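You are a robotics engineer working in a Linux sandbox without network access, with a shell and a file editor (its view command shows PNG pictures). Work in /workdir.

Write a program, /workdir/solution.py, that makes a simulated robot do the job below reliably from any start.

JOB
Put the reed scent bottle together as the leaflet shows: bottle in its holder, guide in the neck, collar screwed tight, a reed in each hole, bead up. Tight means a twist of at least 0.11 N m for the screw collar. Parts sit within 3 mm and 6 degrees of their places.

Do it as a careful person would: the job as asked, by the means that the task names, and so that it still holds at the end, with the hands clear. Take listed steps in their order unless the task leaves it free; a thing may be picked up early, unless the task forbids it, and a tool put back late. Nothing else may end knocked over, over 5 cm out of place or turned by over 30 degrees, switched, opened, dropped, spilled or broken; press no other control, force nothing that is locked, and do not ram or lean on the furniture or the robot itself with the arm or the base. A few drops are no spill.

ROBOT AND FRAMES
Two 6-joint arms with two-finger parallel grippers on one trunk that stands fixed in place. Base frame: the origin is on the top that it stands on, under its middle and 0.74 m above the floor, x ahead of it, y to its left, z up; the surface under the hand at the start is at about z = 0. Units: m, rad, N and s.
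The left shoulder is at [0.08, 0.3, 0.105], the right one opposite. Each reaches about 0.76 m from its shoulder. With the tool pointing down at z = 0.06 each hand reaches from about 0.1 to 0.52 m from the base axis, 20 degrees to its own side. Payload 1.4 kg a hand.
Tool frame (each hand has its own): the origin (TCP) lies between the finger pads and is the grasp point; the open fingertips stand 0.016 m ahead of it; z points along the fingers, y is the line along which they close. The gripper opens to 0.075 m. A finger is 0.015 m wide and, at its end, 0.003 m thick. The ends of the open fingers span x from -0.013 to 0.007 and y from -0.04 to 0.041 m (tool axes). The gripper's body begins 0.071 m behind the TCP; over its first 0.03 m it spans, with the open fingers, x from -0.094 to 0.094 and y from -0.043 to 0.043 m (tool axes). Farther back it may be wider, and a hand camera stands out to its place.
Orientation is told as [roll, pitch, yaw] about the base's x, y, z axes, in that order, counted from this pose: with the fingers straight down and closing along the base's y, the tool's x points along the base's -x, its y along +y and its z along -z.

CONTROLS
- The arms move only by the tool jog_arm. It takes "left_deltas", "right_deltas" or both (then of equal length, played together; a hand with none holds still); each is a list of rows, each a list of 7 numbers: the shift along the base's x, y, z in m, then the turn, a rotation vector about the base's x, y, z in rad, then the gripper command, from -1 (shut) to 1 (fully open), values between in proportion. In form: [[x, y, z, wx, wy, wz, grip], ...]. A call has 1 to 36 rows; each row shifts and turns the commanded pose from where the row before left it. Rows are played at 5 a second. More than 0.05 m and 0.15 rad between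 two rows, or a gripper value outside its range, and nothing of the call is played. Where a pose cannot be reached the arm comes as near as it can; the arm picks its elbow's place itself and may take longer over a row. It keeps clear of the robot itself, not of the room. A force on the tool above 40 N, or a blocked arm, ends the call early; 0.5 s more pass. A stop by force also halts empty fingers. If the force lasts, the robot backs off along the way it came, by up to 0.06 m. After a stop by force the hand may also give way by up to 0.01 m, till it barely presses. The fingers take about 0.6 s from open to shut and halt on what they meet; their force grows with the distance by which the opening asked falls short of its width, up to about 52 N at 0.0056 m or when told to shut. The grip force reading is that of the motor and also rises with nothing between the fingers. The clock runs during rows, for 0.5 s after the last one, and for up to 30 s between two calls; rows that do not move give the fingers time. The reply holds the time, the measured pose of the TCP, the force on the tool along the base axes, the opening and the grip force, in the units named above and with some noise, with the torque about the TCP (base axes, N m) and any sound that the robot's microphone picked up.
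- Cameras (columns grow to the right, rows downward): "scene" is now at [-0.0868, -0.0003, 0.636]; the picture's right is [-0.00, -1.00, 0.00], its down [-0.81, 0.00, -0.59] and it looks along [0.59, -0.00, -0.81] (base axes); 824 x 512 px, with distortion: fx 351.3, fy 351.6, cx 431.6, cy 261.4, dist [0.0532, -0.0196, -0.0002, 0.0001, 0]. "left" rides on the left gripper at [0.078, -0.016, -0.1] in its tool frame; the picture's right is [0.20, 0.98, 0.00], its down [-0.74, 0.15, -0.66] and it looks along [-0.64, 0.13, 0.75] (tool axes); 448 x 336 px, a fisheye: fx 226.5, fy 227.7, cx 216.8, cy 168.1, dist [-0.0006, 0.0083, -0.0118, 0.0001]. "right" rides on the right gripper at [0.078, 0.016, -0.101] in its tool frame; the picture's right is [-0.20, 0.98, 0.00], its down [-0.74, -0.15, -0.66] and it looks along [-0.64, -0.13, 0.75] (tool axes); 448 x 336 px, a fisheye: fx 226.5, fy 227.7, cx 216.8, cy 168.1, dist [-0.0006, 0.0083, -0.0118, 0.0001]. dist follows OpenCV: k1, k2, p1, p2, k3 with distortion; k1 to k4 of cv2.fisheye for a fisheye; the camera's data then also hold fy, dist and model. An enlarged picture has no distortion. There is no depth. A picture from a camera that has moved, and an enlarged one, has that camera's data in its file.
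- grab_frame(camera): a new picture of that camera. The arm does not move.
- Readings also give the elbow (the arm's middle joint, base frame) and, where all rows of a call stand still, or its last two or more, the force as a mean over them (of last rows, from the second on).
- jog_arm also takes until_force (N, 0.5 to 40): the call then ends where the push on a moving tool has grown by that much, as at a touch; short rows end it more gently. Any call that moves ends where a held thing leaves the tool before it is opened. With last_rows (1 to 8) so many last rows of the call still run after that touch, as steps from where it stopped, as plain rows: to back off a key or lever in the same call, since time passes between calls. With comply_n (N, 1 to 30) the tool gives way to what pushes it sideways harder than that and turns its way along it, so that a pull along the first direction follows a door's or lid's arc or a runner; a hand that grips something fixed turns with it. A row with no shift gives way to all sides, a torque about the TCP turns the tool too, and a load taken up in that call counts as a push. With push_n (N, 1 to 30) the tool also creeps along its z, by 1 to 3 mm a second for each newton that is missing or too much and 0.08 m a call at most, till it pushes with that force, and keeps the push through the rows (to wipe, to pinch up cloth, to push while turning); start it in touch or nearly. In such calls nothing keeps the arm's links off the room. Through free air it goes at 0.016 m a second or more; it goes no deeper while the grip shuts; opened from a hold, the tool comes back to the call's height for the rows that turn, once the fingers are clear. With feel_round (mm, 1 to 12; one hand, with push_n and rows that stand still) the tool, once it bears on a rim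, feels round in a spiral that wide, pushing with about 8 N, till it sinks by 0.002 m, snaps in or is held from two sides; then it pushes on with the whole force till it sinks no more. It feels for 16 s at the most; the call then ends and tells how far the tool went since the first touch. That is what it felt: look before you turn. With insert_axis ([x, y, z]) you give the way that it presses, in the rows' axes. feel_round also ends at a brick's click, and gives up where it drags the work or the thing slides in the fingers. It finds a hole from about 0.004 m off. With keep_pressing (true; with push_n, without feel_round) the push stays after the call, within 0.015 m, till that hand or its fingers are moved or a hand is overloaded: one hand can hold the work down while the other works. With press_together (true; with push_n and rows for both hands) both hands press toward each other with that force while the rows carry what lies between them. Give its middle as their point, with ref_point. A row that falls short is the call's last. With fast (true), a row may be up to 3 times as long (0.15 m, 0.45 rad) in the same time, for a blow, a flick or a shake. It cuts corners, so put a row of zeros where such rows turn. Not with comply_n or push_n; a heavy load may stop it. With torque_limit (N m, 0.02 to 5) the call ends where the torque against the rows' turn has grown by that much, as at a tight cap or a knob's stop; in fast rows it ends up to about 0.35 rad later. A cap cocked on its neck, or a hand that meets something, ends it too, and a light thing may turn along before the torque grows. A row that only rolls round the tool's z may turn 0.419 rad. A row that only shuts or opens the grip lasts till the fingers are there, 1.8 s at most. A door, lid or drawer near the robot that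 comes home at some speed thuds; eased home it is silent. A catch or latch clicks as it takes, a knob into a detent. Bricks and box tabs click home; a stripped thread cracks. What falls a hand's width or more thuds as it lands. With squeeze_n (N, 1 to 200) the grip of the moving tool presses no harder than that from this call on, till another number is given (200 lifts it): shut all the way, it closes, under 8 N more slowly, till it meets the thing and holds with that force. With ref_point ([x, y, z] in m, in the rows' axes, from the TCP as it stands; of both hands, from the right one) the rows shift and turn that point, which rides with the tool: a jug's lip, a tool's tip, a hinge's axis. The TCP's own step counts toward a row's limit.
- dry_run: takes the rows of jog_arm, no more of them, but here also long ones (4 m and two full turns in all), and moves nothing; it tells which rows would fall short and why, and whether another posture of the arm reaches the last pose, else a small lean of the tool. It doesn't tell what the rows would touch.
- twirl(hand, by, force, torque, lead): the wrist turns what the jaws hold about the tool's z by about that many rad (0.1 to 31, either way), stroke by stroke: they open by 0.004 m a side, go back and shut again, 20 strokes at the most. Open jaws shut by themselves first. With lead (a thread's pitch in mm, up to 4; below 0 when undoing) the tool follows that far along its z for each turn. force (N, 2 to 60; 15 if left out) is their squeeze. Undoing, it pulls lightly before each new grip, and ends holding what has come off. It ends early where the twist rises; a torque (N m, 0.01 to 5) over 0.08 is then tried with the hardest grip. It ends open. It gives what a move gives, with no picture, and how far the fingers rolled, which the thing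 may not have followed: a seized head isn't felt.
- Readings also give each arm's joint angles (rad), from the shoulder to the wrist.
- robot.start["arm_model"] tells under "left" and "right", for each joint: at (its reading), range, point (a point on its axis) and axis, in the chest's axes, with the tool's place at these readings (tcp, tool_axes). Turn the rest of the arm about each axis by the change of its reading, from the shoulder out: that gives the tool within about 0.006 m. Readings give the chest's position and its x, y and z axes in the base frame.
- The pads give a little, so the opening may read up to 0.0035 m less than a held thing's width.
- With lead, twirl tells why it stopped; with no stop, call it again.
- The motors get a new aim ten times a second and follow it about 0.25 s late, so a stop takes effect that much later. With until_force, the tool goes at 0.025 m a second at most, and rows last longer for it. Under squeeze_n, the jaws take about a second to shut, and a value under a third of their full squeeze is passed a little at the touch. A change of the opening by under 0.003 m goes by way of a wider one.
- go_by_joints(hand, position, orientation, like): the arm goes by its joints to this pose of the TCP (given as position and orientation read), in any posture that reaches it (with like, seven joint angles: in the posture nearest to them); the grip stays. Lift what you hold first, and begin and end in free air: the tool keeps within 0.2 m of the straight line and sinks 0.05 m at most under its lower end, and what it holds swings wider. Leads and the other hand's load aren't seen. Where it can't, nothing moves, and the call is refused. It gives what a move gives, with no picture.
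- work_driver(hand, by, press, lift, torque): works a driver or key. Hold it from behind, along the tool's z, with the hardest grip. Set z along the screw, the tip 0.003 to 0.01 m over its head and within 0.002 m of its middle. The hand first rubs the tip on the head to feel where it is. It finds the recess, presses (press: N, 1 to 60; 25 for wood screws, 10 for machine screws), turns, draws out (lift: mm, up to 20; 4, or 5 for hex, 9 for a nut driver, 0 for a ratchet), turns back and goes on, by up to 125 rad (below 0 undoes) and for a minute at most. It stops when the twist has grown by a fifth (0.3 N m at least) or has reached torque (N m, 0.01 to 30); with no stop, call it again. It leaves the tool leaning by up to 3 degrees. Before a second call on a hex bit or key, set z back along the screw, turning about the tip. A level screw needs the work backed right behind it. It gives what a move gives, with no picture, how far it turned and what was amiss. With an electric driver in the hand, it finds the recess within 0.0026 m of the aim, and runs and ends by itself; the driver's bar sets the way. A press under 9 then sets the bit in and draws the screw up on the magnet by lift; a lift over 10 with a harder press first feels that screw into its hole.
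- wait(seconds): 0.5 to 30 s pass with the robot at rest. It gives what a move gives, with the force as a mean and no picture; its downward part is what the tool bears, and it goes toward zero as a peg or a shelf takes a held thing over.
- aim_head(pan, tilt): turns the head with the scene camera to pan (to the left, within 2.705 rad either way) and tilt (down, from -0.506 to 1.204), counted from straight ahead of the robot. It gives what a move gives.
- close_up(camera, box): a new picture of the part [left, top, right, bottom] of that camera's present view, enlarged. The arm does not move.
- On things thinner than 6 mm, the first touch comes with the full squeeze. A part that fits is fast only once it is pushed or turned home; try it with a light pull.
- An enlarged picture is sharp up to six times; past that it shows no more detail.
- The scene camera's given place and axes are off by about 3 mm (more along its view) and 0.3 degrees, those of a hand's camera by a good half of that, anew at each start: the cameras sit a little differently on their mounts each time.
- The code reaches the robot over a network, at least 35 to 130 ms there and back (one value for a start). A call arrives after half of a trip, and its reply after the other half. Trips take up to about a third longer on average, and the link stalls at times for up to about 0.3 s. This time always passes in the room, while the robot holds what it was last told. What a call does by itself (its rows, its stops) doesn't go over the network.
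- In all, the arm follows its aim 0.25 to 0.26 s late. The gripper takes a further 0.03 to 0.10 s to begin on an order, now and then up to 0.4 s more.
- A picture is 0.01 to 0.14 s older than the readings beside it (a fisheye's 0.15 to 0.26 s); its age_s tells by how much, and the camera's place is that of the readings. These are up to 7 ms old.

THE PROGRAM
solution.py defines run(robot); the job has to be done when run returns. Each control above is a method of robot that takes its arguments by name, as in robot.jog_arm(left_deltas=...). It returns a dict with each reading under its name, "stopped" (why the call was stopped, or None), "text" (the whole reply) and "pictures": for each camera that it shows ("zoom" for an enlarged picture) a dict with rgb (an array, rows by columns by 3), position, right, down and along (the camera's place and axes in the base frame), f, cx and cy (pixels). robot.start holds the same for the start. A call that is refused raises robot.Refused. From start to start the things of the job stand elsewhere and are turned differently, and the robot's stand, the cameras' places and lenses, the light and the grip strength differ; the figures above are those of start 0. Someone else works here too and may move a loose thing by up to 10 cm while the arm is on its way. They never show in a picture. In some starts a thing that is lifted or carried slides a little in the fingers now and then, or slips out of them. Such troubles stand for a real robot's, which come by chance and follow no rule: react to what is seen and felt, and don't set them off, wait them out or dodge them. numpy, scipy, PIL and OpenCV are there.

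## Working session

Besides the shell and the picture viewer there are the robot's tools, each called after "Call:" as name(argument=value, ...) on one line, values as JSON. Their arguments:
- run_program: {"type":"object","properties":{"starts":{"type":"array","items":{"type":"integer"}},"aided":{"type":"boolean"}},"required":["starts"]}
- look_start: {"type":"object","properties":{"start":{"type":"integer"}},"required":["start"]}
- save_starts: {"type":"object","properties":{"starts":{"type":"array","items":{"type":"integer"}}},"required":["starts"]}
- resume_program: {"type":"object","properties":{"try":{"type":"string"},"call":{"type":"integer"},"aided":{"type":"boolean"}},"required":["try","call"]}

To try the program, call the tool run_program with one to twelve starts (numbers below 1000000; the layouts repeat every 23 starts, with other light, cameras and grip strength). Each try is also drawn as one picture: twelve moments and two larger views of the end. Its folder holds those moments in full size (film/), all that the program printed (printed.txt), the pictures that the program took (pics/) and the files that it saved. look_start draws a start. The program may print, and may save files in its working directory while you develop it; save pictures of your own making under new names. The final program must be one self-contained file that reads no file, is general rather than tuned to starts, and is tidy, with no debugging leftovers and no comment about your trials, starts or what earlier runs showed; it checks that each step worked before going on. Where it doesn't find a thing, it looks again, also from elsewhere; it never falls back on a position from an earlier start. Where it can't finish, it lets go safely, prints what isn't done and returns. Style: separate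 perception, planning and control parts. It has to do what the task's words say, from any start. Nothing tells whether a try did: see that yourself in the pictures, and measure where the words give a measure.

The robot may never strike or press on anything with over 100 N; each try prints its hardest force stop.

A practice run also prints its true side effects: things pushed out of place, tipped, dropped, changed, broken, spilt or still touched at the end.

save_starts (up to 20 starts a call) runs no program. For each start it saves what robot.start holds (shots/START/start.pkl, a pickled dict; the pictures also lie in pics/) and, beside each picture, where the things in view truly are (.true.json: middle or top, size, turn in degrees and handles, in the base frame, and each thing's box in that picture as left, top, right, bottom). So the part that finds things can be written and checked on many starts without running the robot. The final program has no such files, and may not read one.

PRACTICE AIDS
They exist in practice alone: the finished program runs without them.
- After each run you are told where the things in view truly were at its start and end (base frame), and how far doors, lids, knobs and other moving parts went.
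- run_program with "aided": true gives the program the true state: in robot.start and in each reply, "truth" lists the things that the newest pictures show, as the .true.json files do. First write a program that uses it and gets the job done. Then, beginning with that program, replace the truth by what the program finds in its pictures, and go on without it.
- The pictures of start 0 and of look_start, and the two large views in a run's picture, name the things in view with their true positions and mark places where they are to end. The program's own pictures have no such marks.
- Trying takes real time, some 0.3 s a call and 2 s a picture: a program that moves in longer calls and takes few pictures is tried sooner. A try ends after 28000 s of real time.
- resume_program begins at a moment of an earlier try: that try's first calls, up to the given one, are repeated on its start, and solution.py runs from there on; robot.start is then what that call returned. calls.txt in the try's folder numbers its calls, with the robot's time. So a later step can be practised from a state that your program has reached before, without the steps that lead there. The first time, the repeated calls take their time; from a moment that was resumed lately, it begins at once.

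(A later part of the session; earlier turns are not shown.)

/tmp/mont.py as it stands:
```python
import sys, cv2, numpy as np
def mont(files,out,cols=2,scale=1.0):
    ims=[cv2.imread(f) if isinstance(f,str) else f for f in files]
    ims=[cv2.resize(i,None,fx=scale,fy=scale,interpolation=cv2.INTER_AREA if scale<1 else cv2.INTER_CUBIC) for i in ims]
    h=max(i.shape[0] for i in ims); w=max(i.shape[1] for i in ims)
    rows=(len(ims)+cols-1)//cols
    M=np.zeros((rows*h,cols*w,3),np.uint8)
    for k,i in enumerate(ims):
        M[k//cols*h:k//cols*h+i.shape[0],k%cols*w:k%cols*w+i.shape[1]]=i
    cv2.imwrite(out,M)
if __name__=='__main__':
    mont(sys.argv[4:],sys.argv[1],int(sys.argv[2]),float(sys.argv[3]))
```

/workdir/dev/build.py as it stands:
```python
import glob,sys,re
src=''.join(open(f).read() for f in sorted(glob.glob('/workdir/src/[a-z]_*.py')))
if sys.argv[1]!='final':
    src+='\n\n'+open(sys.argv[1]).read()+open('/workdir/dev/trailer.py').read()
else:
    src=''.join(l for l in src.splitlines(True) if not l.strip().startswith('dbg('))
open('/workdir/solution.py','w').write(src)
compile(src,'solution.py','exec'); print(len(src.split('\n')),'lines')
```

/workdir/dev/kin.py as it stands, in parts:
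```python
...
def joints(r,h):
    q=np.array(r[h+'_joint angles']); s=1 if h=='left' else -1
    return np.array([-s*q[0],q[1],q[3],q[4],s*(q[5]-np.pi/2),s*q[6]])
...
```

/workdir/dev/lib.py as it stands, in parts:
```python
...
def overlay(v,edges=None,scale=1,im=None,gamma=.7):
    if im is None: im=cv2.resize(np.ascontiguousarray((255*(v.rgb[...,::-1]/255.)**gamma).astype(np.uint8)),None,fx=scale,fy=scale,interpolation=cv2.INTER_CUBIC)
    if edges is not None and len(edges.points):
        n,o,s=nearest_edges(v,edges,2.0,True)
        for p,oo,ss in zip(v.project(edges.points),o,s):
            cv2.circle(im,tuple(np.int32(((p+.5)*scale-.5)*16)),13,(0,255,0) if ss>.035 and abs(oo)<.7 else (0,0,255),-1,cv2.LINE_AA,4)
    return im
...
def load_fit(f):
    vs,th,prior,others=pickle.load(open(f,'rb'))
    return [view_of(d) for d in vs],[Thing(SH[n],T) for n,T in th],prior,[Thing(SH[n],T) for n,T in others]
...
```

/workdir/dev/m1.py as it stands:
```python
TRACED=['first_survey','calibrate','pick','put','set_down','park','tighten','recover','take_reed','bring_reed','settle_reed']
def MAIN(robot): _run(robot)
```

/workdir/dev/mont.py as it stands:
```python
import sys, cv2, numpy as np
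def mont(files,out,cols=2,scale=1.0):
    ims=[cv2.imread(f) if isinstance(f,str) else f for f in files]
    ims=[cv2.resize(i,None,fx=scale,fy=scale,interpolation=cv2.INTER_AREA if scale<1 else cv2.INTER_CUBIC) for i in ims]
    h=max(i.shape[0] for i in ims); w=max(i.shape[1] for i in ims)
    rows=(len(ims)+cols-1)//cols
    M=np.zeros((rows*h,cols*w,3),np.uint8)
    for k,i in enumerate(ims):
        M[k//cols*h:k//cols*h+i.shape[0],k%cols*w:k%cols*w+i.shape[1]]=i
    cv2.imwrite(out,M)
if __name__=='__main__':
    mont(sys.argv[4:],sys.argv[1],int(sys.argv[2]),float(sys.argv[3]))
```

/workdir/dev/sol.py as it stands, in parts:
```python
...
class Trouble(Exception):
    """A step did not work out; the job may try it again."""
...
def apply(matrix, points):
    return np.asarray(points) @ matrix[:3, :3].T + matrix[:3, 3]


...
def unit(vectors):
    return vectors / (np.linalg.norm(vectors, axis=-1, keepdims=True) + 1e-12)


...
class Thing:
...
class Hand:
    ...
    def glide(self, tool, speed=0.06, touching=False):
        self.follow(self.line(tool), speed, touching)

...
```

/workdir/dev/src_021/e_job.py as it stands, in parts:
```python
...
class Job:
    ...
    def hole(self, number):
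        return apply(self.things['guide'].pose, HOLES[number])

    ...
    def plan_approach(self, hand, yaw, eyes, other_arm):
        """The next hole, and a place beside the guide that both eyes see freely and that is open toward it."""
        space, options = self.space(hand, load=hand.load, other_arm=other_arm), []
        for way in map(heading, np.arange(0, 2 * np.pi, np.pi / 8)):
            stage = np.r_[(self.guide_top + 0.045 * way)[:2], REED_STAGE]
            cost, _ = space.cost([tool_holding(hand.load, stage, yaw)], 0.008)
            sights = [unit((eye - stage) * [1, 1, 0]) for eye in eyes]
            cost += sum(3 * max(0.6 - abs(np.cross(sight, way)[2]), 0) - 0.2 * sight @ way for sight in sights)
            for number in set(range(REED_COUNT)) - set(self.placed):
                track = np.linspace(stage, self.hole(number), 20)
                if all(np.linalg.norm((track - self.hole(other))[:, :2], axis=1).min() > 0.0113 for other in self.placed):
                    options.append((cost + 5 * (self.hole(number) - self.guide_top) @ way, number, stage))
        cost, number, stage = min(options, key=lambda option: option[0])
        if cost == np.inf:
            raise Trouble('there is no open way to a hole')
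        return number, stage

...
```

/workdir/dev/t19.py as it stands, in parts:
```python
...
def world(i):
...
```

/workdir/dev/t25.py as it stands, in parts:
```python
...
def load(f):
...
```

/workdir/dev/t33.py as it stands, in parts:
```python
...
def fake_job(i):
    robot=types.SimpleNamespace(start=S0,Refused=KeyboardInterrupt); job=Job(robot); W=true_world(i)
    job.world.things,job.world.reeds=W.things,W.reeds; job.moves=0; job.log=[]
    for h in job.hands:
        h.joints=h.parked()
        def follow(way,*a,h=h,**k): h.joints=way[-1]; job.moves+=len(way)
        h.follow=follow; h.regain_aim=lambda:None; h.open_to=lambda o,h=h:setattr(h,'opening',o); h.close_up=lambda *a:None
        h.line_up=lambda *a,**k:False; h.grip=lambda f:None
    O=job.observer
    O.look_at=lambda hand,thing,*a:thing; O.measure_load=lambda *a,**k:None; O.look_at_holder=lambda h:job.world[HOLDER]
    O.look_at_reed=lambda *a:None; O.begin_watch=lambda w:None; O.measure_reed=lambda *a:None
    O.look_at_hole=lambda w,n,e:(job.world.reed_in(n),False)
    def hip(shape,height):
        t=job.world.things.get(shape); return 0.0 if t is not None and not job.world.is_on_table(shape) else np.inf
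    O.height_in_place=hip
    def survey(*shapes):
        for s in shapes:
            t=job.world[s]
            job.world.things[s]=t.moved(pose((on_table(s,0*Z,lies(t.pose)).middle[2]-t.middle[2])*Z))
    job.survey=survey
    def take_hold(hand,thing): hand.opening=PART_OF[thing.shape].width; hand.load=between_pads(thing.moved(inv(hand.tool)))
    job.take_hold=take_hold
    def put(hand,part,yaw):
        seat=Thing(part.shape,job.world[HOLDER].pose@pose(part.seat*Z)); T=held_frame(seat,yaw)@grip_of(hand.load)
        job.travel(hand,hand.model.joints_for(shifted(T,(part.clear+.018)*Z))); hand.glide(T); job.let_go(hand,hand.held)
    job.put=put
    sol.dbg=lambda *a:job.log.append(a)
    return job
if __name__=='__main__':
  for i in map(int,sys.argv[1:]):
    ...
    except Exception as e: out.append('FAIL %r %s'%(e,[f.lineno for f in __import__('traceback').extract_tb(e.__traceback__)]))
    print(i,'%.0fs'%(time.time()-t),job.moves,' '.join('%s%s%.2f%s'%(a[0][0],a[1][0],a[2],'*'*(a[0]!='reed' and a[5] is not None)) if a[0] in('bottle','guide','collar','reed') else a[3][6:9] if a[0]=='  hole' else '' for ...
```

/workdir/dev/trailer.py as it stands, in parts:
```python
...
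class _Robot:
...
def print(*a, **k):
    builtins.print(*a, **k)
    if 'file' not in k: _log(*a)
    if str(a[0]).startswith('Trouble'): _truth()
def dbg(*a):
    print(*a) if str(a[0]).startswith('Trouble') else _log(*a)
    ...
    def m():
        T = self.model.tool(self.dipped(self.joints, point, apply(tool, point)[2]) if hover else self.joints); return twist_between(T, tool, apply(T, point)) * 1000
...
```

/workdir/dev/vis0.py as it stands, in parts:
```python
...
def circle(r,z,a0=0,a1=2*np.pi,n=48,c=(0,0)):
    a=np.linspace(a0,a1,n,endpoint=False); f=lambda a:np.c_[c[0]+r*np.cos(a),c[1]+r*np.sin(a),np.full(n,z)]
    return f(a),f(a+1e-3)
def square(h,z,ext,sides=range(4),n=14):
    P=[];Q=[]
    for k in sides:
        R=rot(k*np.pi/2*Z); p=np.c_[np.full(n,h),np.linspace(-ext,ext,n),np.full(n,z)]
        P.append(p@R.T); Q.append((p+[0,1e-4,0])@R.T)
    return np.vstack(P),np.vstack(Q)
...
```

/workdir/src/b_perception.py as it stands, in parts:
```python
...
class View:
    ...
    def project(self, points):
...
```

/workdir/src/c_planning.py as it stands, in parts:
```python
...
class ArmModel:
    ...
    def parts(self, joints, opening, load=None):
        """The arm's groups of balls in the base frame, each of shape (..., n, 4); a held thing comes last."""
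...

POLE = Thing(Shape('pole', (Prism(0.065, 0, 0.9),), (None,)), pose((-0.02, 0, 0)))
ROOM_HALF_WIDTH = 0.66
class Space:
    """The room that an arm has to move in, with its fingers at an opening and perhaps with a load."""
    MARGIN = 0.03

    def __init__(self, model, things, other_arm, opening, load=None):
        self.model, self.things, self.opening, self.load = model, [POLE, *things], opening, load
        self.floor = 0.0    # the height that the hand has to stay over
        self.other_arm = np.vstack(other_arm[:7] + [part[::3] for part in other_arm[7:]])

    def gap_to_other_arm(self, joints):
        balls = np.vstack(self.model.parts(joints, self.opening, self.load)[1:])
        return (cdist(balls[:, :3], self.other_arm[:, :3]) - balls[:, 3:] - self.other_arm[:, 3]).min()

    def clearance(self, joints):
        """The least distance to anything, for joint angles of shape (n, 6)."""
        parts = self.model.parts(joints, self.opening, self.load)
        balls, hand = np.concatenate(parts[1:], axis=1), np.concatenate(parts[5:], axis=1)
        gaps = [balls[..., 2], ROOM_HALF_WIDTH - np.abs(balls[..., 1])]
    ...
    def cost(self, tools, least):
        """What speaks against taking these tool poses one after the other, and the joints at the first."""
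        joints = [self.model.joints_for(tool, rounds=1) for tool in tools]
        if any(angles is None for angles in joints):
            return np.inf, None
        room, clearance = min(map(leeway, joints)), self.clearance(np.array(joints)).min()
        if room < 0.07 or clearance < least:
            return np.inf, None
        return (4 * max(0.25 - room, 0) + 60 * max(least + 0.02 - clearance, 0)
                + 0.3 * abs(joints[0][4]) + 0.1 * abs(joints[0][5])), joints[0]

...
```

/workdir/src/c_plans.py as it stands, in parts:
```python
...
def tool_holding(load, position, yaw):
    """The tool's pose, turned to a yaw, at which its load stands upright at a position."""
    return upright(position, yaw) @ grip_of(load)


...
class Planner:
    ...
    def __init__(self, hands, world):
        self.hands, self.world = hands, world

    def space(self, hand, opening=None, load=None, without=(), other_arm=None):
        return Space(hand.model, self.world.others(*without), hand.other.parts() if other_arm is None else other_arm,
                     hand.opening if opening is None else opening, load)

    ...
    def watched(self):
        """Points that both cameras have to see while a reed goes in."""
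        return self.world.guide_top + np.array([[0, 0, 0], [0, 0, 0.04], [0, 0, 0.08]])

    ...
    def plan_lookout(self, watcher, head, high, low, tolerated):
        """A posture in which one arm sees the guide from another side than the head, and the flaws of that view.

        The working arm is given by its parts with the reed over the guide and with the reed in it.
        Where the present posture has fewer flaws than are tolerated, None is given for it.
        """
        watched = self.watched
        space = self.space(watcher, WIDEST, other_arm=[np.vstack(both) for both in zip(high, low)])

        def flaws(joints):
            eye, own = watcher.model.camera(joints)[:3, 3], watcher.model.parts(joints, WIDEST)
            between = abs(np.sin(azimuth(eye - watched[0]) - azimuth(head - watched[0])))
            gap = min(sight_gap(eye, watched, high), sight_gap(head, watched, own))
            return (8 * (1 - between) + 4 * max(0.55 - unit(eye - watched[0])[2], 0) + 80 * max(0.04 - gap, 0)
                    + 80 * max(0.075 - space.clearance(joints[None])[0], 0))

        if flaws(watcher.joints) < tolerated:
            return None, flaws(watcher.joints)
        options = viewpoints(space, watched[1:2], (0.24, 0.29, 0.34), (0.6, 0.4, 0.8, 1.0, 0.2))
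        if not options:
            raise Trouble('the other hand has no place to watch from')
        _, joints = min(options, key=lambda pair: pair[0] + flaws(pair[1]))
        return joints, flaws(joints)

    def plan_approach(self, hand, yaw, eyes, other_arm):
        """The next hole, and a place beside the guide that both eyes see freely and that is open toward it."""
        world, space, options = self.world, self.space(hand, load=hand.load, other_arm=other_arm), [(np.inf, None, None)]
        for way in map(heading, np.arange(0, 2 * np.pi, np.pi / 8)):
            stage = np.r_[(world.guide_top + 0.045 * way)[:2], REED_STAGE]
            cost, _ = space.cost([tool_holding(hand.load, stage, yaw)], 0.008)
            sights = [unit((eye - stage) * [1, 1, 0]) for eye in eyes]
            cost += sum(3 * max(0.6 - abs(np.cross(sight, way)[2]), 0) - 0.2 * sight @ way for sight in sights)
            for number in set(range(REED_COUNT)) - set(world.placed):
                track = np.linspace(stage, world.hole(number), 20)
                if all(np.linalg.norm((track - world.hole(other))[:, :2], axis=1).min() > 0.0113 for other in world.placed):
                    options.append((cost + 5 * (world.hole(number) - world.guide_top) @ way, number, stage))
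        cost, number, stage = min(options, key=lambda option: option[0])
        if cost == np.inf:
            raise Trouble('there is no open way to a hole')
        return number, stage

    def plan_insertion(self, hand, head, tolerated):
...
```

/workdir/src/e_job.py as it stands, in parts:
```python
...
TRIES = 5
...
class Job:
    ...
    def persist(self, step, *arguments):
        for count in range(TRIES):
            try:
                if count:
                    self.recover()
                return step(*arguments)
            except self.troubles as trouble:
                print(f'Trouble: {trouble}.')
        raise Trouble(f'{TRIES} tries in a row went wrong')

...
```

```bash
cd /workdir; grep -n -B6 -A1 "Trouble" runs/022_start19/log.txt | cut -c1-230 | grep -v truth | head -90; grep -n -B8 -A25 "Trouble" runs/022_start4/log.txt | cut -c1-200
```

```text
180-[173 388s] bring_reed right
181-[173 388s]   hole 3 yaw 0.84 flaws 0.32 [-17.2  41.6  17.5]
182-[177 405s]   fit 096_holder_register q 0.75 n 262 [ -9.1  -7.1   4.5 -14.6  13.2  17.8] sd [0.1 0.2 0.1 2.  1.1 2.3]
183-[179 405s]   guide q 0.89 [-0.1 -0.  -0.   0.  -0.  -2.8]
184-[179 405s]   guide q 0.96 [ 0.2  0.2  0.3 -0.2  0.   3.3]
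185-[179 405s]   stem 097_stem_measure_reed q 0.00 n 0 [0. 0. 0. 0. 0. 0.] sd [1000. 1000. 1000. 1000. 1000. 1000.] tip [0. 0. 0.]
186:[179 405s] Trouble: the held reed is not to be seen.
--
200-[191 429s] bring_reed right
201-[191 429s]   hole 3 yaw 0.84 flaws 0.31 [-17.2  41.6  17.5]
202-[196 461s]   fit 103_holder_register q 0.74 n 267 [-3.1 -2.   1.4 -3.4  5.3  2.6] sd [0.1 0.2 0.1 2.  1.1 2.3]
203-[198 461s]   guide q 0.89 [ 0.   0.   0.   0.  -0.   0.6]
204-[198 461s]   guide q 0.95 [-0.1  0.3  0.3 -0.2  0.   5.3]
205-[198 461s]   stem 104_stem_measure_reed q 0.00 n 0 [0. 0. 0. 0. 0. 0.] sd [1000. 1000. 1000. 1000. 1000. 1000.] tip [0. 0. 0.]
206:[198 461s] Trouble: the held reed is not to be seen.
--
220-[209 485s] bring_reed right
221-[209 485s]   hole 3 yaw 0.84 flaws 0.31 [-17.2  41.6  17.5]
222-[214 515s]   fit 110_holder_register q 0.74 n 265 [-1.1 -0.7  0.3 -0.1  2.3  0.3] sd [0.1 0.3 0.2 1.8 1.1 2.6]
223-[216 515s]   guide q 0.90 [-0.  -0.   0.   0.  -0.  -0.5]
224-[216 515s]   guide q 0.94 [ 0.   0.2  0.4 -0.2  0.   3.3]
225-[216 515s]   stem 111_stem_measure_reed q 0.00 n 0 [0. 0. 0. 0. 0. 0.] sd [1000. 1000. 1000. 1000. 1000. 1000.] tip [0. 0. 0.]
226:[216 515s] Trouble: the held reed is not to be seen.
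--
276-[261 613s]   grip width 9.8 force 25.5
277-[263 618s] bring_reed right
278-[263 618s]   hole 2 yaw 0.84 flaws 0.33 [-17.2  41.6  17.5]
279-[266 626s]   guide q 0.90 [ 0.  -0.   0.   0.  -0.  -0.2]
280-[266 626s]   guide q 0.93 [ 0.3  0.3  0.2 -0.2  0.   1.9]
281-[266 626s]   stem 129_stem_measure_reed q 0.00 n 0 [0. 0. 0. 0. 0. 0.] sd [1000. 1000. 1000. 1000. 1000. 1000.] tip [0. 0. 0.]
282:[266 626s] Trouble: the held reed is not to be seen.
--
404-[383 844s]   hole 0 yaw 0.84 flaws 0.40 [-17.2  41.6  17.5]
405-[387 854s]   guide q 0.88 [-0.  -0.   0.   0.  -0.  -1.3]
406-[387 854s]   fit 165_guide_guide_in q 0.80 n 98 [ 0.7  0.3 -0.1 -0.1 -0.  11.8] sd [ 0.2  0.6  0.3  1.   1.  11.5]
407-[387 854s]   fit 166_guide_fit_any_yaw q 0.77 n 90 [   0.8    0.4   -0.    -0.1   -0.  -111.7] sd [ 0.2  0.6  0.3  1.   1.  12.4]
408-[387 854s]   fit 167_guide_fit_any_yaw q 0.80 n 98 [ 0.7  0.3 -0.1 -0.1 -0.  11.8] sd [ 0.2  0.6  0.3  1.   1.  11.5]
409-[387 854s]   stem 168_stem_measure_reed q 0.97 n 14 [-0.2  1.1 -2.2  1.  10.5  0. ] sd [ 1.5  0.3  0.5  2.6 10.5  1. ] tip [-1.8  1.2 -2.2]
410:[387 854s] Trouble: the held reed is not to be seen.
--
423-[399 881s] bring_reed right
424-[399 881s]   hole 0 yaw 0.84 flaws 0.34 [-17.2  41.6  17.5]
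425-[404 906s]   fit 174_holder_register q 0.64 n 200 [-0.2 -0.1 -0.2 -0.6  2.3  0.7] sd [0.1 0.2 0.2 1.6 1.  2.1]
426-[406 906s]   guide q 0.92 [ 0.   0.   0.   0.  -0.   2.4]
427-[406 906s]   guide q 0.88 [-0.2  0.1  0.2 -0.1 -0.  -2. ]
428-[406 906s]   stem 175_stem_measure_reed q 0.97 n 13 [  0.3   1.   -2.2  19.7 -12.5  -0. ] sd [ 2.1  0.3  1.   2.7 14.7  1. ] tip [ 2.2  4.  -2.2]
429:[406 906s] Trouble: the held reed is not to be seen.
--
444-[423 958s]   fit 181_holder_register q 0.69 n 224 [ 0.1 -0.3 -0.3 -4.   5.2  3.2] sd [0.1 0.2 0.2 1.6 1.  1.9]
445-[425 958s]   guide q 0.89 [-0.  -0.   0.   0.  -0.  -2.6]
446-[425 958s]   fit 182_guide_guide_in q 0.84 n 96 [-0.6 -0.3  0.4 -0.1 -0.  16.7] sd [ 0.2  0.6  0.3  1.   1.  13.3]
447-[425 958s]   fit 183_guide_fit_any_yaw q 0.77 n 88 [  -0.5   -0.2    0.5   -0.1   -0.1 -107.1] sd [ 0.2  0.6  0.3  1.   1.  13.3]
448-[425 958s]   fit 184_guide_fit_any_yaw q 0.84 n 96 [-0.6 -0.3  0.4 -0.1 -0.  16.7] sd [ 0.2  0.6  0.3  1.   1.  13.3]
449-[425 958s]   stem 185_stem_measure_reed q 0.00 n 0 [0. 0. 0. 0. 0. 0.] sd [1000. 1000. 1000. 1000. 1000. 1000.] tip [0. 0. 0.]
450:[425 958s] Trouble: the held reed is not to be seen.
--
465-[442 1013s]   fit 191_holder_register q 0.70 n 221 [-0.4 -0.4 -0.2 -3.2  2.4  1. ] sd [0.1 0.2 0.1 1.5 0.9 1.8]
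466-[444 1013s]   guide q 0.88 [ 0.  -0.   0.   0.  -0.   1.5]
467-[444 1013s]   fit 192_guide_guide_in q 0.81 n 92 [-0.5 -0.3  0.4 -0.  -0.  11.9] sd [ 0.2  0.6  0.3  1.   1.  13.6]
468-[444 1013s]   fit 193_guide_fit_any_yaw q 0.80 n 91 [  -0.4   -0.1    0.4   -0.1   -0.  -109.4] sd [ 0.2  0.6  0.3  1.   1.  13.5]
469-[444 1013s]   fit 194_guide_fit_any_yaw q 0.81 n 92 [-0.5 -0.3  0.4 -0.  -0.  11.9] sd [ 0.2  0.6  0.3  1.   1.  13.6]
470-[444 1013s]   stem 195_stem_measure_reed q 0.00 n 0 [0. 0. 0. 0. 0. 0.] sd [1000. 1000. 1000. 1000. 1000. 1000.] tip [0. 0. 0.]
471:[444 1013s] Trouble: the held reed is not to be seen.
--
486-[461 1074s]   fit 201_holder_register q 0.66 n 212 [ 1.   0.6 -0.1 -2.3  1.7  3.6] sd [0.1 0.2 0.2 1.5 0.9 1.9]
487-[463 1074s]   guide q 0.90 [ 0.  -0.   0.   0.  -0.  -1.8]
488-[463 1074s]   fit 202_guide_guide_in q 0.84 n 96 [-0.7 -0.6  0.6 -0.  -0.   5.2] sd [ 0.2  0.6  0.3  1.   1.  12.5]
489-[463 1074s]   fit 203_guide_fit_any_yaw q 0.82 n 90 [  -0.7   -0.6    0.6   -0.    -0.  -125.3] sd [ 0.2  0.6  0.3  1.   1.  13.4]
490-[463 1074s]   fit 204_guide_fit_any_yaw q 0.84 n 96 [-0.7 -0.6  0.6 -0.  -0.   5.2] sd [ 0.2  0.6  0.3  1.   1.  12.5]
491-[463 1074s]   stem 205_stem_measure_reed q 0.00 n 0 [0. 0. 0. 0. 0. 0.] sd [1000. 1000. 1000. 1000. 1000. 1000.] tip [0. 0. 0.]
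492:[463 1074s] Trouble: the held reed is not to be seen.
22-[18 16s] calibrate right
23-[21 46s]   fit 013_holder_register q 1.00 n 106 [  2.2  11.5   1.8  30.8 -28.1  18.6] sd [0.1 0.1 0.2 6.6 2.7 1.8]
24-[23 51s]   fit 014_holder_register q 1.00 n 96 [ 0.5  6.   0.1 21.6 -4.1  8.1] sd [0.1 0.1 0.2 3.8 5.6 2. ]
25-[23 51s] pick right bottle  
26-[26 56s]   fit 015_bottle_register q 0.72 n 77 [ 0.3  8.  -0.9  8.7  6.4  9. ] sd [0.1 0.1 0.3 2.7 2.5 4.6]
27-[28 59s]   fit 016_bottle_register q 0.70 n 78 [-0.6 -0.6  0.3  4.5  2.4  1.5] sd [0.1 0.1 0.2 2.7 2.2 4.1]
28-[29 61s]   line_up 0 calls [-0.4  0.2 -0.2  0.6  0.9  0. ] -> [-0.4  0.2 -0.2  0.6  0.9  0. ]
29-[30 62s]   grip width 49.4 force 50.1
30:[31 65s] Trouble: the bottle has slipped out of the fingers.
31-[31 65s]    truth bottle [0.217, -0.049, 0.046] -5.0 1; guide [0.267, -0.377, 0.011] 161.0 0; reed [0.377, -0.32, 0.089] -96.0 1; reed [0.373, -0.354, 0.089] -96.0 1; reed [0.37, -0.388, 0.089] -96
32-[31 65s] CHECKPOINT rec1
33-[31 65s] recover
34-[31 65s] park left
35-[33 68s] park right
36-[35 74s]   fit 017_holder_holder_is_near q 1.00 n 126 [-0.2 -0.   0.2 -0.3 -0.7 -0.3] sd [0.2 0.1 0.4 2.  1.8 1.3]
37-[36 74s]   fit 018_bottle_height_in_place q 0.08 n 6 [ 0.2 -0.   4.1  6.5 -2.9 -5.6] sd [ 0.4  0.3  0.8 13.3 14.4 20.6]
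38-[37 74s]   fit 019_guide_fit_any_yaw q 0.05 n 11 [-0.2 -0.2  0.  -5.4 -0.8  7.5] sd [ 0.4  0.3  0.7 15.7 16.2 18.1]
39-[37 74s]   fit 020_guide_fit_any_yaw q 0.03 n 6 [ 0.2  0.2  2.  -3.   3.6  0.3] sd [ 0.4  0.3  0.7 17.  19.4 19.1]
40-[38 74s]   fit 021_collar_height_in_place q 0.11 n 19 [-0.   0.3 -6.4  4.9  7.7  0. ] sd [ 0.4  0.3  0.6 14.3 11.7 30. ]
41-[40 74s]   fit 022_rack_fit_any_yaw q 0.82 n 79 [  0.2   0.4  -0.   -1.3  -0.2 128.7] sd [0.2 0.2 0.3 1.5 1.6 1.8]
42-[40 74s]   fit 023_rack_fit_any_yaw q 0.82 n 79 [ 0.3  0.4 -0.1 -0.9  0.1 -2.9] sd [0.2 0.2 0.3 1.5 1.6 1.7]
43-[40 74s] find rack  [ 370.7 -391.    21.9] q 0.82
44-[41 74s]   fit 024_bottle_fit_any_yaw q 0.89 n 107 [-1.7 -0.1  0.1  1.9  0.9 96.1] sd [0.2 0.  0.3 1.1 1.6 2.2]
45-[41 74s]   fit 025_bottle_fit_any_yaw q 0.85 n 104 [ -1.7  -0.1   0.1   3.2   1.  -33.9] sd [0.2 0.  0.3 1.2 1.6 2.3]
46-[41 74s] find bottle  [217.8 -51.2  44. ] q 0.89
47-[42 74s]   fit 026_guide_fit_any_yaw q 0.95 n 202 [ -0.6   0.6   0.    0.1   0.1 113.4] sd [0.2 0.2 0.3 1.8 1.8 4.2]
48-[42 74s]   fit 027_guide_fit_any_yaw q 0.96 n 203 [ -0.6   0.6   0.    0.2  -0.  -25.5] sd [0.2 0.2 0.3 1.8 1.8 4.2]
49-[42 74s] find guide  [ 266.4 -379.5   11. ] q 0.96
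50-[43 74s]   fit 028_collar_fit_any_yaw q 0.97 n 174 [ -0.2   0.3   0.2  -0.1  -1.7 -20. ] sd [ 0.2  0.1  0.3  1.8  1.7 98.6]
51-[43 74s] find collar  [376.9 -85.    9.7] q 0.97
52-[45 74s] reeds 5 5
53-[47 74s]   fit 029_bottle_fit_any_yaw q 0.92 n 110 [ -1.5  -0.1   0.1   1.3   0.9 100.2] sd [0.2 0.  0.3 1.2 1.5 2.8]
54-[47 74s]   fit 030_bottle_fit_any_yaw q 0.84 n 103 [ -1.5  -0.    0.1   3.1   1.  -29.4] sd [0.2 0.  0.3 1.2 1.6 2.3]
55-[47 74s] find bottle  [217.8 -51.3  44. ] q 0.92
```

View /workdir/runs/022_start19/film.png

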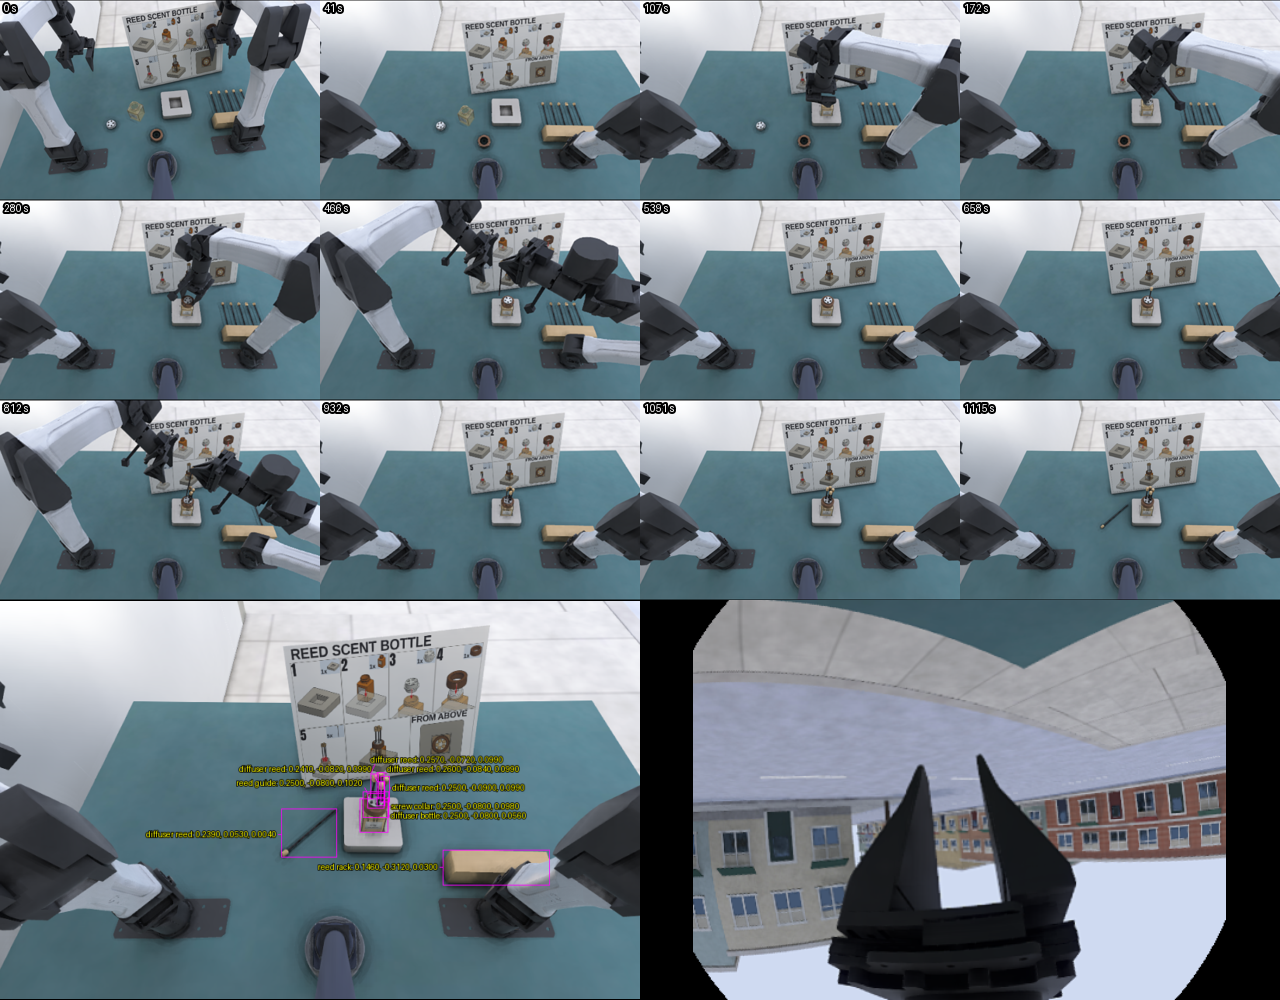

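```bash
cd /workdir/runs/022_start19/dbg; python3 /workdir/dev/mont.py /tmp/m.png 4 0.8 097_stem*_0.jpg 097_stem*_1.jpg 168_stem*_0.jpg 168_stem*_1.jpg; cd /workdir/dev; cat > t34.py <<'EOF'
from lib import *
ims=[]
for n in ('097','168'):
    views,(reed,),prior,others=load_fit(glob.glob('../runs/022_start19/dbg/%s_stem*.pkl'%n)[0])
    for v in views:
        im=overlay(v); im[v.hidden>0]=im[v.hidden>0]*[.6,.6,1]+[0,0,0]; im[v.hidden>0,2]=np.maximum(im[v.hidden>0,2],90)
        for p in v.project(apply(reed.pose,np.arange(0,.16,.005)[:,None]*Z)): cv2.circle(im,tuple(np.int32(p)),2,(0,255,0),-1)
        ims.append(im); print(v.eye,v.size)
mont(ims,'/tmp/m.png',4,.8)
EOF
python3 t34.py
```

```text
[-0.09  0.    0.64] [824 511]
[0.34 0.14 0.24] [448 448]
[-0.09  0.    0.64] [824 511]
[0.33 0.13 0.24] [448 448]
```

View /tmp/m.png

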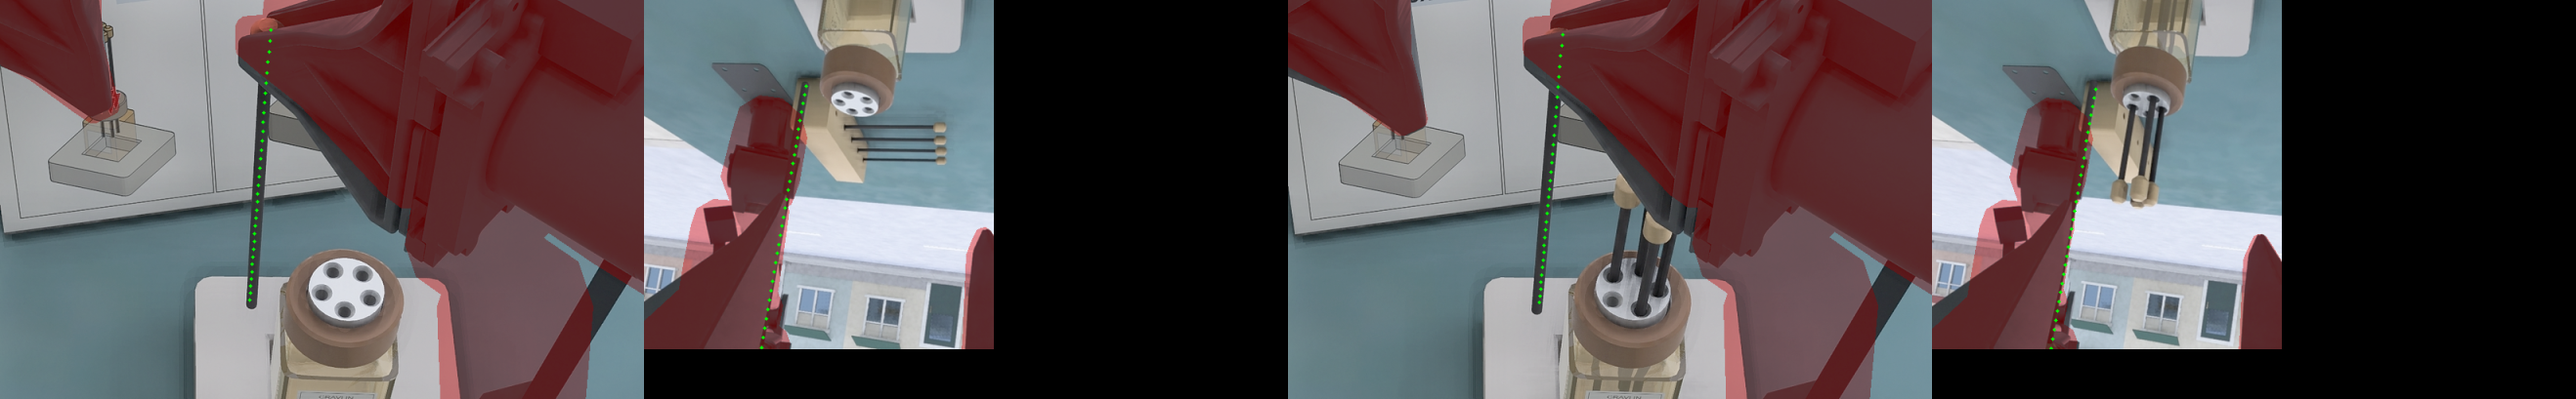

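```bash
cd /workdir; tail -1 runs/022_start19/log.txt; tail -1 runs/022_start4/log.txt; grep -h "in hole\|look_at_hole\|bead q" runs/022_start*/log.txt | cut -c1-150 | head -50; python3 - <<'EOF'
p='src/c_planning.py'; s=open(p).read()
s=s.replace('''POLE = Thing(''','''def share_against(eye, points, parts):
    """The share of some points that an eye sees before or behind groups of balls."""
    balls, sights = np.vstack(parts), unit(points - eye)
    along = sights @ (balls[:, :3] - eye).T
    beside = np.sqrt(np.maximum(np.square(balls[:, :3] - eye).sum(1) - along ** 2, 0))
    return np.any((beside < balls[:, 3] + 0.01) & (along > balls[:, 3] + 0.04), axis=1).mean()


CHANCE = np.random.default_rng(0)
POLE = Thing(''')
s=s.replace('''    """The room that an arm has to move in, with its fingers at an opening and perhaps with a load."""
    MARGIN = 0.03

    def __init__(self, model, things, other_arm, opening, load=None):
        self.model, self.things, self.opening, self.load = model, [POLE, *things], opening, load
''','''    """The room that an arm has to move in, with its fingers at an opening and perhaps with a load.

    Up to whim is added to each cost by chance, so that a step that is tried again is planned otherwise.
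    """
    MARGIN = 0.03

    def __init__(self, model, things, other_arm, opening, load, whim):
        self.model, self.things, self.opening, self.load, self.whim = model, [POLE, *things], opening, load, whim
''')
s=s.replace("+ 0.3 * abs(joints[0][4]) + 0.1 * abs(joints[0][5])), joints[0]","+ 0.3 * abs(joints[0][4]) + 0.1 * abs(joints[0][5]) + self.whim * CHANCE.random()), joints[0]")
open(p,'w').write(s)
p='src/c_plans.py'; s=open(p).read()
s=s.replace("""        self.hands, self.world = hands, world
""","""        self.hands, self.world = hands, world
        self.whim = 0.0
""")
s=s.replace("hand.opening if opening is None else opening, load)","hand.opening if opening is None else opening, load, self.whim)")
s=s.replace("""        return self.world.guide_top + np.array([[0, 0, 0], [0, 0, 0.04], [0, 0, 0.08]])""","""        return self.world.guide_top + np.linspace(0, 0.08, 5)[:, None] * Z""")
s=s.replace("watched[1:2], (0.24","watched[2:3], (0.24")
s=s.replace("""            return (8 * (1 - between) + 4 * max(0.55 - unit(eye - watched[0])[2], 0) + 80 * max(0.04 - gap, 0)
                    + 80 * max(0.075 - space.clearance(joints[None])[0], 0))
""","""            against = sum(share_against(start, watched + 0.02 * Z, high + own) for start in (eye, head))
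            return (8 * (1 - between) + 4 * max(0.55 - unit(eye - watched[0])[2], 0) + 80 * max(0.04 - gap, 0)
                    + 5 * against + 80 * max(0.075 - space.clearance(joints[None])[0], 0))
""")
s=s.replace("""            cost, _ = space.cost([tool_holding(hand.load, stage, yaw)], 0.008)
            sights = [unit((eye - stage) * [1, 1, 0]) for eye in eyes]
            cost += sum(3 * max(0.6 - abs(np.cross(sight, way)[2]), 0) - 0.2 * sight @ way for sight in sights)
""","""            cost, joints = space.cost([tool_holding(hand.load, stage, yaw)], 0.008)
            if joints is None:
                continue
            arms, stem = hand.model.parts(joints, hand.opening) + other_arm, stage + np.linspace(0, 0.09, 10)[:, None] * Z
            for eye in eyes:
                sight = unit((eye - stage) * [1, 1, 0])
                cost += 3 * max(0.6 - abs(np.cross(sight, way)[2]), 0) - 0.2 * sight @ way + 4 * share_against(eye, stem, arms) ** 2
""")
s=s.replace("""other_arm=other_arm), [(np.inf, None, None)]""","""other_arm=other_arm), []""")
s=s.replace("""        cost, number, stage = min(options, key=lambda option: option[0])
        if cost == np.inf:
            raise Trouble('there is no open way to a hole')
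        return number, stage
""","""        if not options:
            raise Trouble('there is no open way to a hole')
        dbg('  approach cost %.2f' % min(option[0] for option in options))
        return min(options, key=lambda option: option[0])[1:]
""")
open(p,'w').write(s)
p='src/e_job.py'; s=open(p).read()
s=s.replace("""        for count in range(TRIES):
            try:
""","""        for count in range(TRIES):
            self.planner.whim = 1.5 * max(count - 1, 0)
            try:
""")
open(p,'w').write(s)
p='dev/t33.py'; s=open(p).read()
s=s.replace("    job.put=put\n","""    job.put=put
    def enter_hole(hand,plan,e): hand.glide(tool_holding(hand.load,[*job.world.hole(plan.hole)[:2],.125],plan.yaw))
    job.enter_hole=enter_hole
""").replace("a[3][6:9] if a[0]=='  hole' else ''","a[3][6:9] if a[0]=='  hole' else a[0][16:20] if a[0].startswith('  appr') else ''")
open(p,'w').write(s)
EOF
cd dev; time ./par.sh t33.py $(seq 0 22)
```

```text
[474 1115s] end; wall 1856 s, of it in calls 1630 s
[317 645s] end; wall 1077 s, of it in calls 943 s
[168 375s]   bead q 0.76 [-0.7 -0.3 -0.1  0.2 -5.8 -3.6]
[250 589s]   in hole [-0.5  0.2  9.3] lean 0.032
[255 598s]   stem 126_stem_look_at_hole q 1.00 n 32 [-0.  -0.1  0.   0.9 -0.2  0. ] sd [ 0.5  0.2  0.1 10.3 24.4  1. ] tip [-0. -0.  0.]
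[255 598s]   stem 127_stem_look_at_hole q 1.00 n 27 [ -0.4   0.1   0.   -3.4 -14.3  -0. ] sd [0.2 0.2 0.1 8.7 9.3 1. ] tip [ 1.  -0.2  0. ]
[258 606s]   bead q 0.92 [-1.  -0.3  0.  -0.2 -6.6 -4.5]
[313 709s]   in hole [0.5 0.5 9. ] lean 0.038
[318 718s]   stem 145_stem_look_at_hole q 1.00 n 32 [-0.  -0.1  0.   0.9 -0.2  0. ] sd [ 0.5  0.2  0.1 10.6 24.3  1. ] tip [-0. -0.  0.]
[318 718s]   stem 146_stem_look_at_hole q 1.00 n 30 [ 0.1 -0.  -0.   0.2  1.   0. ] sd [0.2 0.2 0.1 8.7 9.2 1. ] tip [ 0. -0.  0.]
[321 726s]   bead q 0.85 [-0.9 -0.2  0.1 -0.3 -6.6 -2.7]
[340 760s]   in hole [-0.3  0.4  8.9] lean 0.038
[345 768s]   stem 155_stem_look_at_hole q 0.94 n 30 [-0.  -0.1  0.   1.  -0.2  0. ] sd [ 0.5  0.2  0.1 10.9 24.4  1. ] tip [-0. -0.  0.]
[345 768s]   stem 156_stem_look_at_hole q 1.00 n 31 [ -0.4   0.1   0.   -3.4 -14.4  -0. ] sd [0.2 0.2 0.1 9.2 9.4 1. ] tip [ 1.  -0.2  0. ]
[348 777s]   bead q 0.92 [-0.3 -0.4  0.1 -0.3 -4.8 -5.1]
[370 815s]   in hole [0.1 0.5 9. ] lean 0.032
[375 824s]   stem 162_stem_look_at_hole q 1.00 n 32 [-0.1 -0.4  0.   8.4 -1.7  0. ] sd [ 0.5  0.2  0.1  9.9 24.6  1. ] tip [0.1 0.4 0. ]
[375 824s]   stem 163_stem_look_at_hole q 1.00 n 31 [-0.4  0.1  0.   1.2  4.4  0. ] sd [0.2 0.2 0.1 8.7 9.2 1. ] tip [-0.8  0.2  0. ]
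[378 832s]   bead q 0.88 [-0.3 -0.4 -0.3  0.3 -9.1 -5. ]
[177 360s]   bead q 0.96 [-0.8  0.4 -0.3 -7.8 -7.4 -0.9]
[197 402s]   in hole [ 0.1 -0.6 10.8] lean 0.057
[202 413s]   stem 122_stem_look_at_hole q 1.00 n 31 [-0.3 -0.4  0.   8.1 -5.6  0. ] sd [ 0.4  0.3  0.1 16.1 21.2  1. ] tip [0.3 0.4 0. ]
[202 413s]   stem 123_stem_look_at_hole q 1.00 n 30 [-0.1  0.1 -0.  -0.8 -0.9 -0. ] sd [0.2 0.3 0.1 9.8 8.8 1. ] tip [-0. -0. -0.]
[205 421s]   bead q 0.93 [-0.1  0.1 -0.5 -3.4 -7.5 -0.1]
[222 455s]   in hole [-0.5 -0.8 10.3] lean 0.056
[227 466s]   stem 141_stem_look_at_hole q 1.00 n 31 [-0.2 -0.2  0.  11.1 -8.   0. ] sd [ 0.4  0.3  0.1 16.4 21.   1. ] tip [0.6 0.8 0. ]
[227 466s]   stem 142_stem_look_at_hole q 1.00 n 30 [-0.1  0.1 -0.  -4.2 -5.8 -0. ] sd [0.2 0.2 0.1 9.8 8.8 1. ] tip [ 0.4 -0.3  0. ]
[230 473s]   bead q 0.91 [ 0.6 -0.2 -0.5 -4.5 -5.8 -0.5]
[248 508s]   in hole [-0.4 -0.5 10.8] lean 0.051
[253 519s]   stem 160_stem_look_at_hole q 1.00 n 31 [-0.2 -0.2  0.  11.4 -7.4  0. ] sd [ 0.4  0.3  0.1 15.6 21.5  1. ] tip [0.6 0.9 0. ]
[253 519s]   stem 161_stem_look_at_hole q 1.00 n 30 [ 0.6 -0.4  0.   4.3  5.4  0. ] sd [0.2 0.2 0.1 9.7 8.9 1. ] tip [0.1 0.1 0. ]
[256 526s]   bead q 0.86 [ 0.3 -1.5  0.3 -7.1 -4.6  1.7]
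[280 568s]   in hole [-0.9 -0.4 10.1] lean 0.051
[285 577s]   stem 174_stem_look_at_hole q 0.97 n 30 [  0.4   0.6   0.  -35.2  24.3   0. ] sd [ 0.4  0.3  0.1 16.1 21.2  1. ] tip [-1.9 -2.7  0.1]
[285 577s]   stem 175_stem_look_at_hole q 1.00 n 30 [ -0.3   0.2   0.  -10.4 -14.9   0. ] sd [0.2 0.2 0.1 9.6 8.9 1. ] tip [ 1.1 -0.8  0. ]
[288 582s]   bead q 0.95 [-0.1  0.2  0.6 -6.6 -4.4 -0.6]
[307 616s]   in hole [ 0.1 -0.8 11.4] lean 0.060
[312 626s]   stem 190_stem_look_at_hole q 0.48 n 15 [ 0.1  0.1  0.  -0.8  0.5  0. ] sd [ 0.4  0.3  0.1 16.3 21.8  1. ] tip [0. 0. 0.]
[312 626s]   stem 191_stem_look_at_hole q 0.73 n 22 [ 0.6 -0.3  0.  21.3 45.1  0. ] sd [ 0.3  0.5  0.1 23.  13.7  1. ] tip [-3.7  1.7  0.1]
0 17s 228 bl0.15 gl0.30 cl0.30 rr0.90 -0.2 0.5 rr0.90 -0.1 0.5 rr0.90 -0.1 0.5 rr0.90 -0.1 0.5 rr0.90 -0.1 0.5
1 21s 221 br0.15 gr0.15 cr0.30 rr0.75 -0.0 0.9 rr0.90 0.01 0.9 rr0.75 0.05 0.9 rr0.75 0.07 0.9 rr0.90 0.09 0.9
2 17s 217 br0.00 gr0.15 cr0.30 rr0.90 -0.0 0.2 rr0.90 0.00 0.2 rr0.90 0.02 0.2 rr0.90 0.06 0.2 rr0.90 0.08 0.2
3 23s 224 br0.00 gr0.15 cr0.15 rr0.75 0.01 0.6 rr0.75 0.03 0.6 rr0.75 0.06 0.6 rr0.75 0.09 0.6 rl0.90 0.45 1.2
4 18s 216 br0.00 gr0.15 cr0.15 rr0.90 -0.0 1.0 rr0.90 -0.0 1.0 rr0.90 0.01 1.0 rr0.90 0.02 1.0 rr0.90 0.05 1.0
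5 21s 235 br0.30 gr0.15 cr0.15 rr0.90 -0.2 0.6 rr0.90 -0.1 0.6 rr0.90 -0.1 0.6 rr0.90 -0.1 0.6 rr0.90 -0.1 0.6
6 15s 234 bl0.30 gr0.30 cr0.30 rr0.90 -0.2 0.5 rr0.90 -0.1 0.5 rr0.90 -0.1 0.5 rr0.90 -0.1 0.5 rr0.90 -0.1 0.5
7 14s 227 bl0.60 gr0.15 cr0.30 rr0.90 -0.1 1.0 rr0.90 -0.0 1.0 rr0.90 -0.0 1.0 rr0.90 -0.0 1.0 rr0.90 0.00 1.0
8 22s 229 br0.00 gr0.30 cr0.45 rr0.90 -0.2 0.7 rr0.90 -0.2 0.7 rr0.90 -0.1 0.7 rr0.90 -0.1 0.7 rr0.90 -0.1 0.7
9 13s 225 bl0.00 gl0.15 cl0.15 rr0.90 -0.2 0.2 rr0.90 -0.2 0.2 rr0.90 -0.2 0.2 rr0.90 -0.2 0.2 rr0.90 -0.1 0.2
10 20s 222 br0.30 gr0.15 cr0.15 rr0.75 -0.0 1.0 rr0.75 -0.0 1.0 rr0.75 0.02 1.0 rr0.90 0.06 1.0 rr0.90 0.07 1.0
11 20s 222 br0.00 gr0.15 cr0.15 rr0.90 -0.0 1.6 rr0.90 -0.0 1.6 rr0.90 0.00 1.6 rr0.90 0.03 1.6 rr0.90 0.05 1.6
12 25s 228 br0.00 gr0.15 cr0.15 rr0.90 -0.1 0.6 rr0.90 -0.1 0.6 rr0.90 -0.1 0.6 rr0.90 -0.1 0.6 rr0.90 -0.1 0.6
13 29s 226 bl0.15 gr0.30 cr0.30 rr0.90 -0.0 0.4 rr0.90 -0.0 0.4 rr0.90 -0.0 0.4 rr0.90 0.04 0.4 rr0.90 0.04 0.4
14 23s 224 br0.00 gr0.15 cr0.15 rr0.90 -0.2 0.3 rr0.90 -0.1 0.3 rr0.90 -0.1 0.3 rr0.90 -0.1 0.3 rr0.90 -0.1 0.3
15 23s 233 br0.15 gr0.30 cr0.15 rr0.90 -0.1 1.0 rr0.90 -0.0 1.0 rr0.90 -0.0 1.0 rr0.90 -0.0 1.0 rr0.90 0.00 1.0
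16 20s 225 bl0.00 gl0.15 cl0.15 rr0.90 -0.3 0.4 rr0.90 -0.3 0.4 rr0.90 -0.2 0.4 rr0.90 -0.2 0.4 rr0.90 -0.2 0.4
17 25s 227 br0.15 gr0.30 cl0.45 rr0.90 -0.2 0.5 rr0.90 -0.2 0.5 rr0.90 -0.1 0.5 rr0.90 -0.1 0.5 rr0.90 -0.1 0.5
18 28s 226 bl0.00 gl0.15 cl0.30 rr0.90 -0.3 0.4 rr0.90 -0.2 0.4 rr0.90 -0.2 0.4 rr0.90 -0.2 0.4 rr0.90 -0.2 0.4
19 23s 237 br0.15 gr0.30 cr0.15 rr1.50 0.13 0.2 rr1.50 0.14 0.2 rr1.50 0.18 0.2 rr1.50 0.20 0.2 rr1.50 0.23 0.2
20 40s 229 br0.15 gr0.15 cr0.15 rr0.90 -0.2 0.3 rr0.90 -0.1 0.3 rr0.90 -0.1 0.3 rr1.05 -0.1 0.3 rr0.90 -0.1 0.3
21 33s 224 br0.15 gr0.15 cr0.30 rr0.90 0.02 0.3 rr0.90 0.02 0.3 rr0.90 0.08 0.3 rr0.90 0.08 0.3 rr0.90 0.12 0.3
22 21s 231 bl0.00 gl0.15 cl0.30 rr0.90 -0.3 0.4 rr0.90 -0.3 0.4 rr0.90 -0.2 0.4 rr0.90 -0.2 0.4 rr0.90 -0.2 0.4
real	4m40.699s
user	8m48.151s
sys	0m1.205s
```

```bash
cd /workdir; python3 dev/build.py dev/m1.py
```

```text
2557 lines
```

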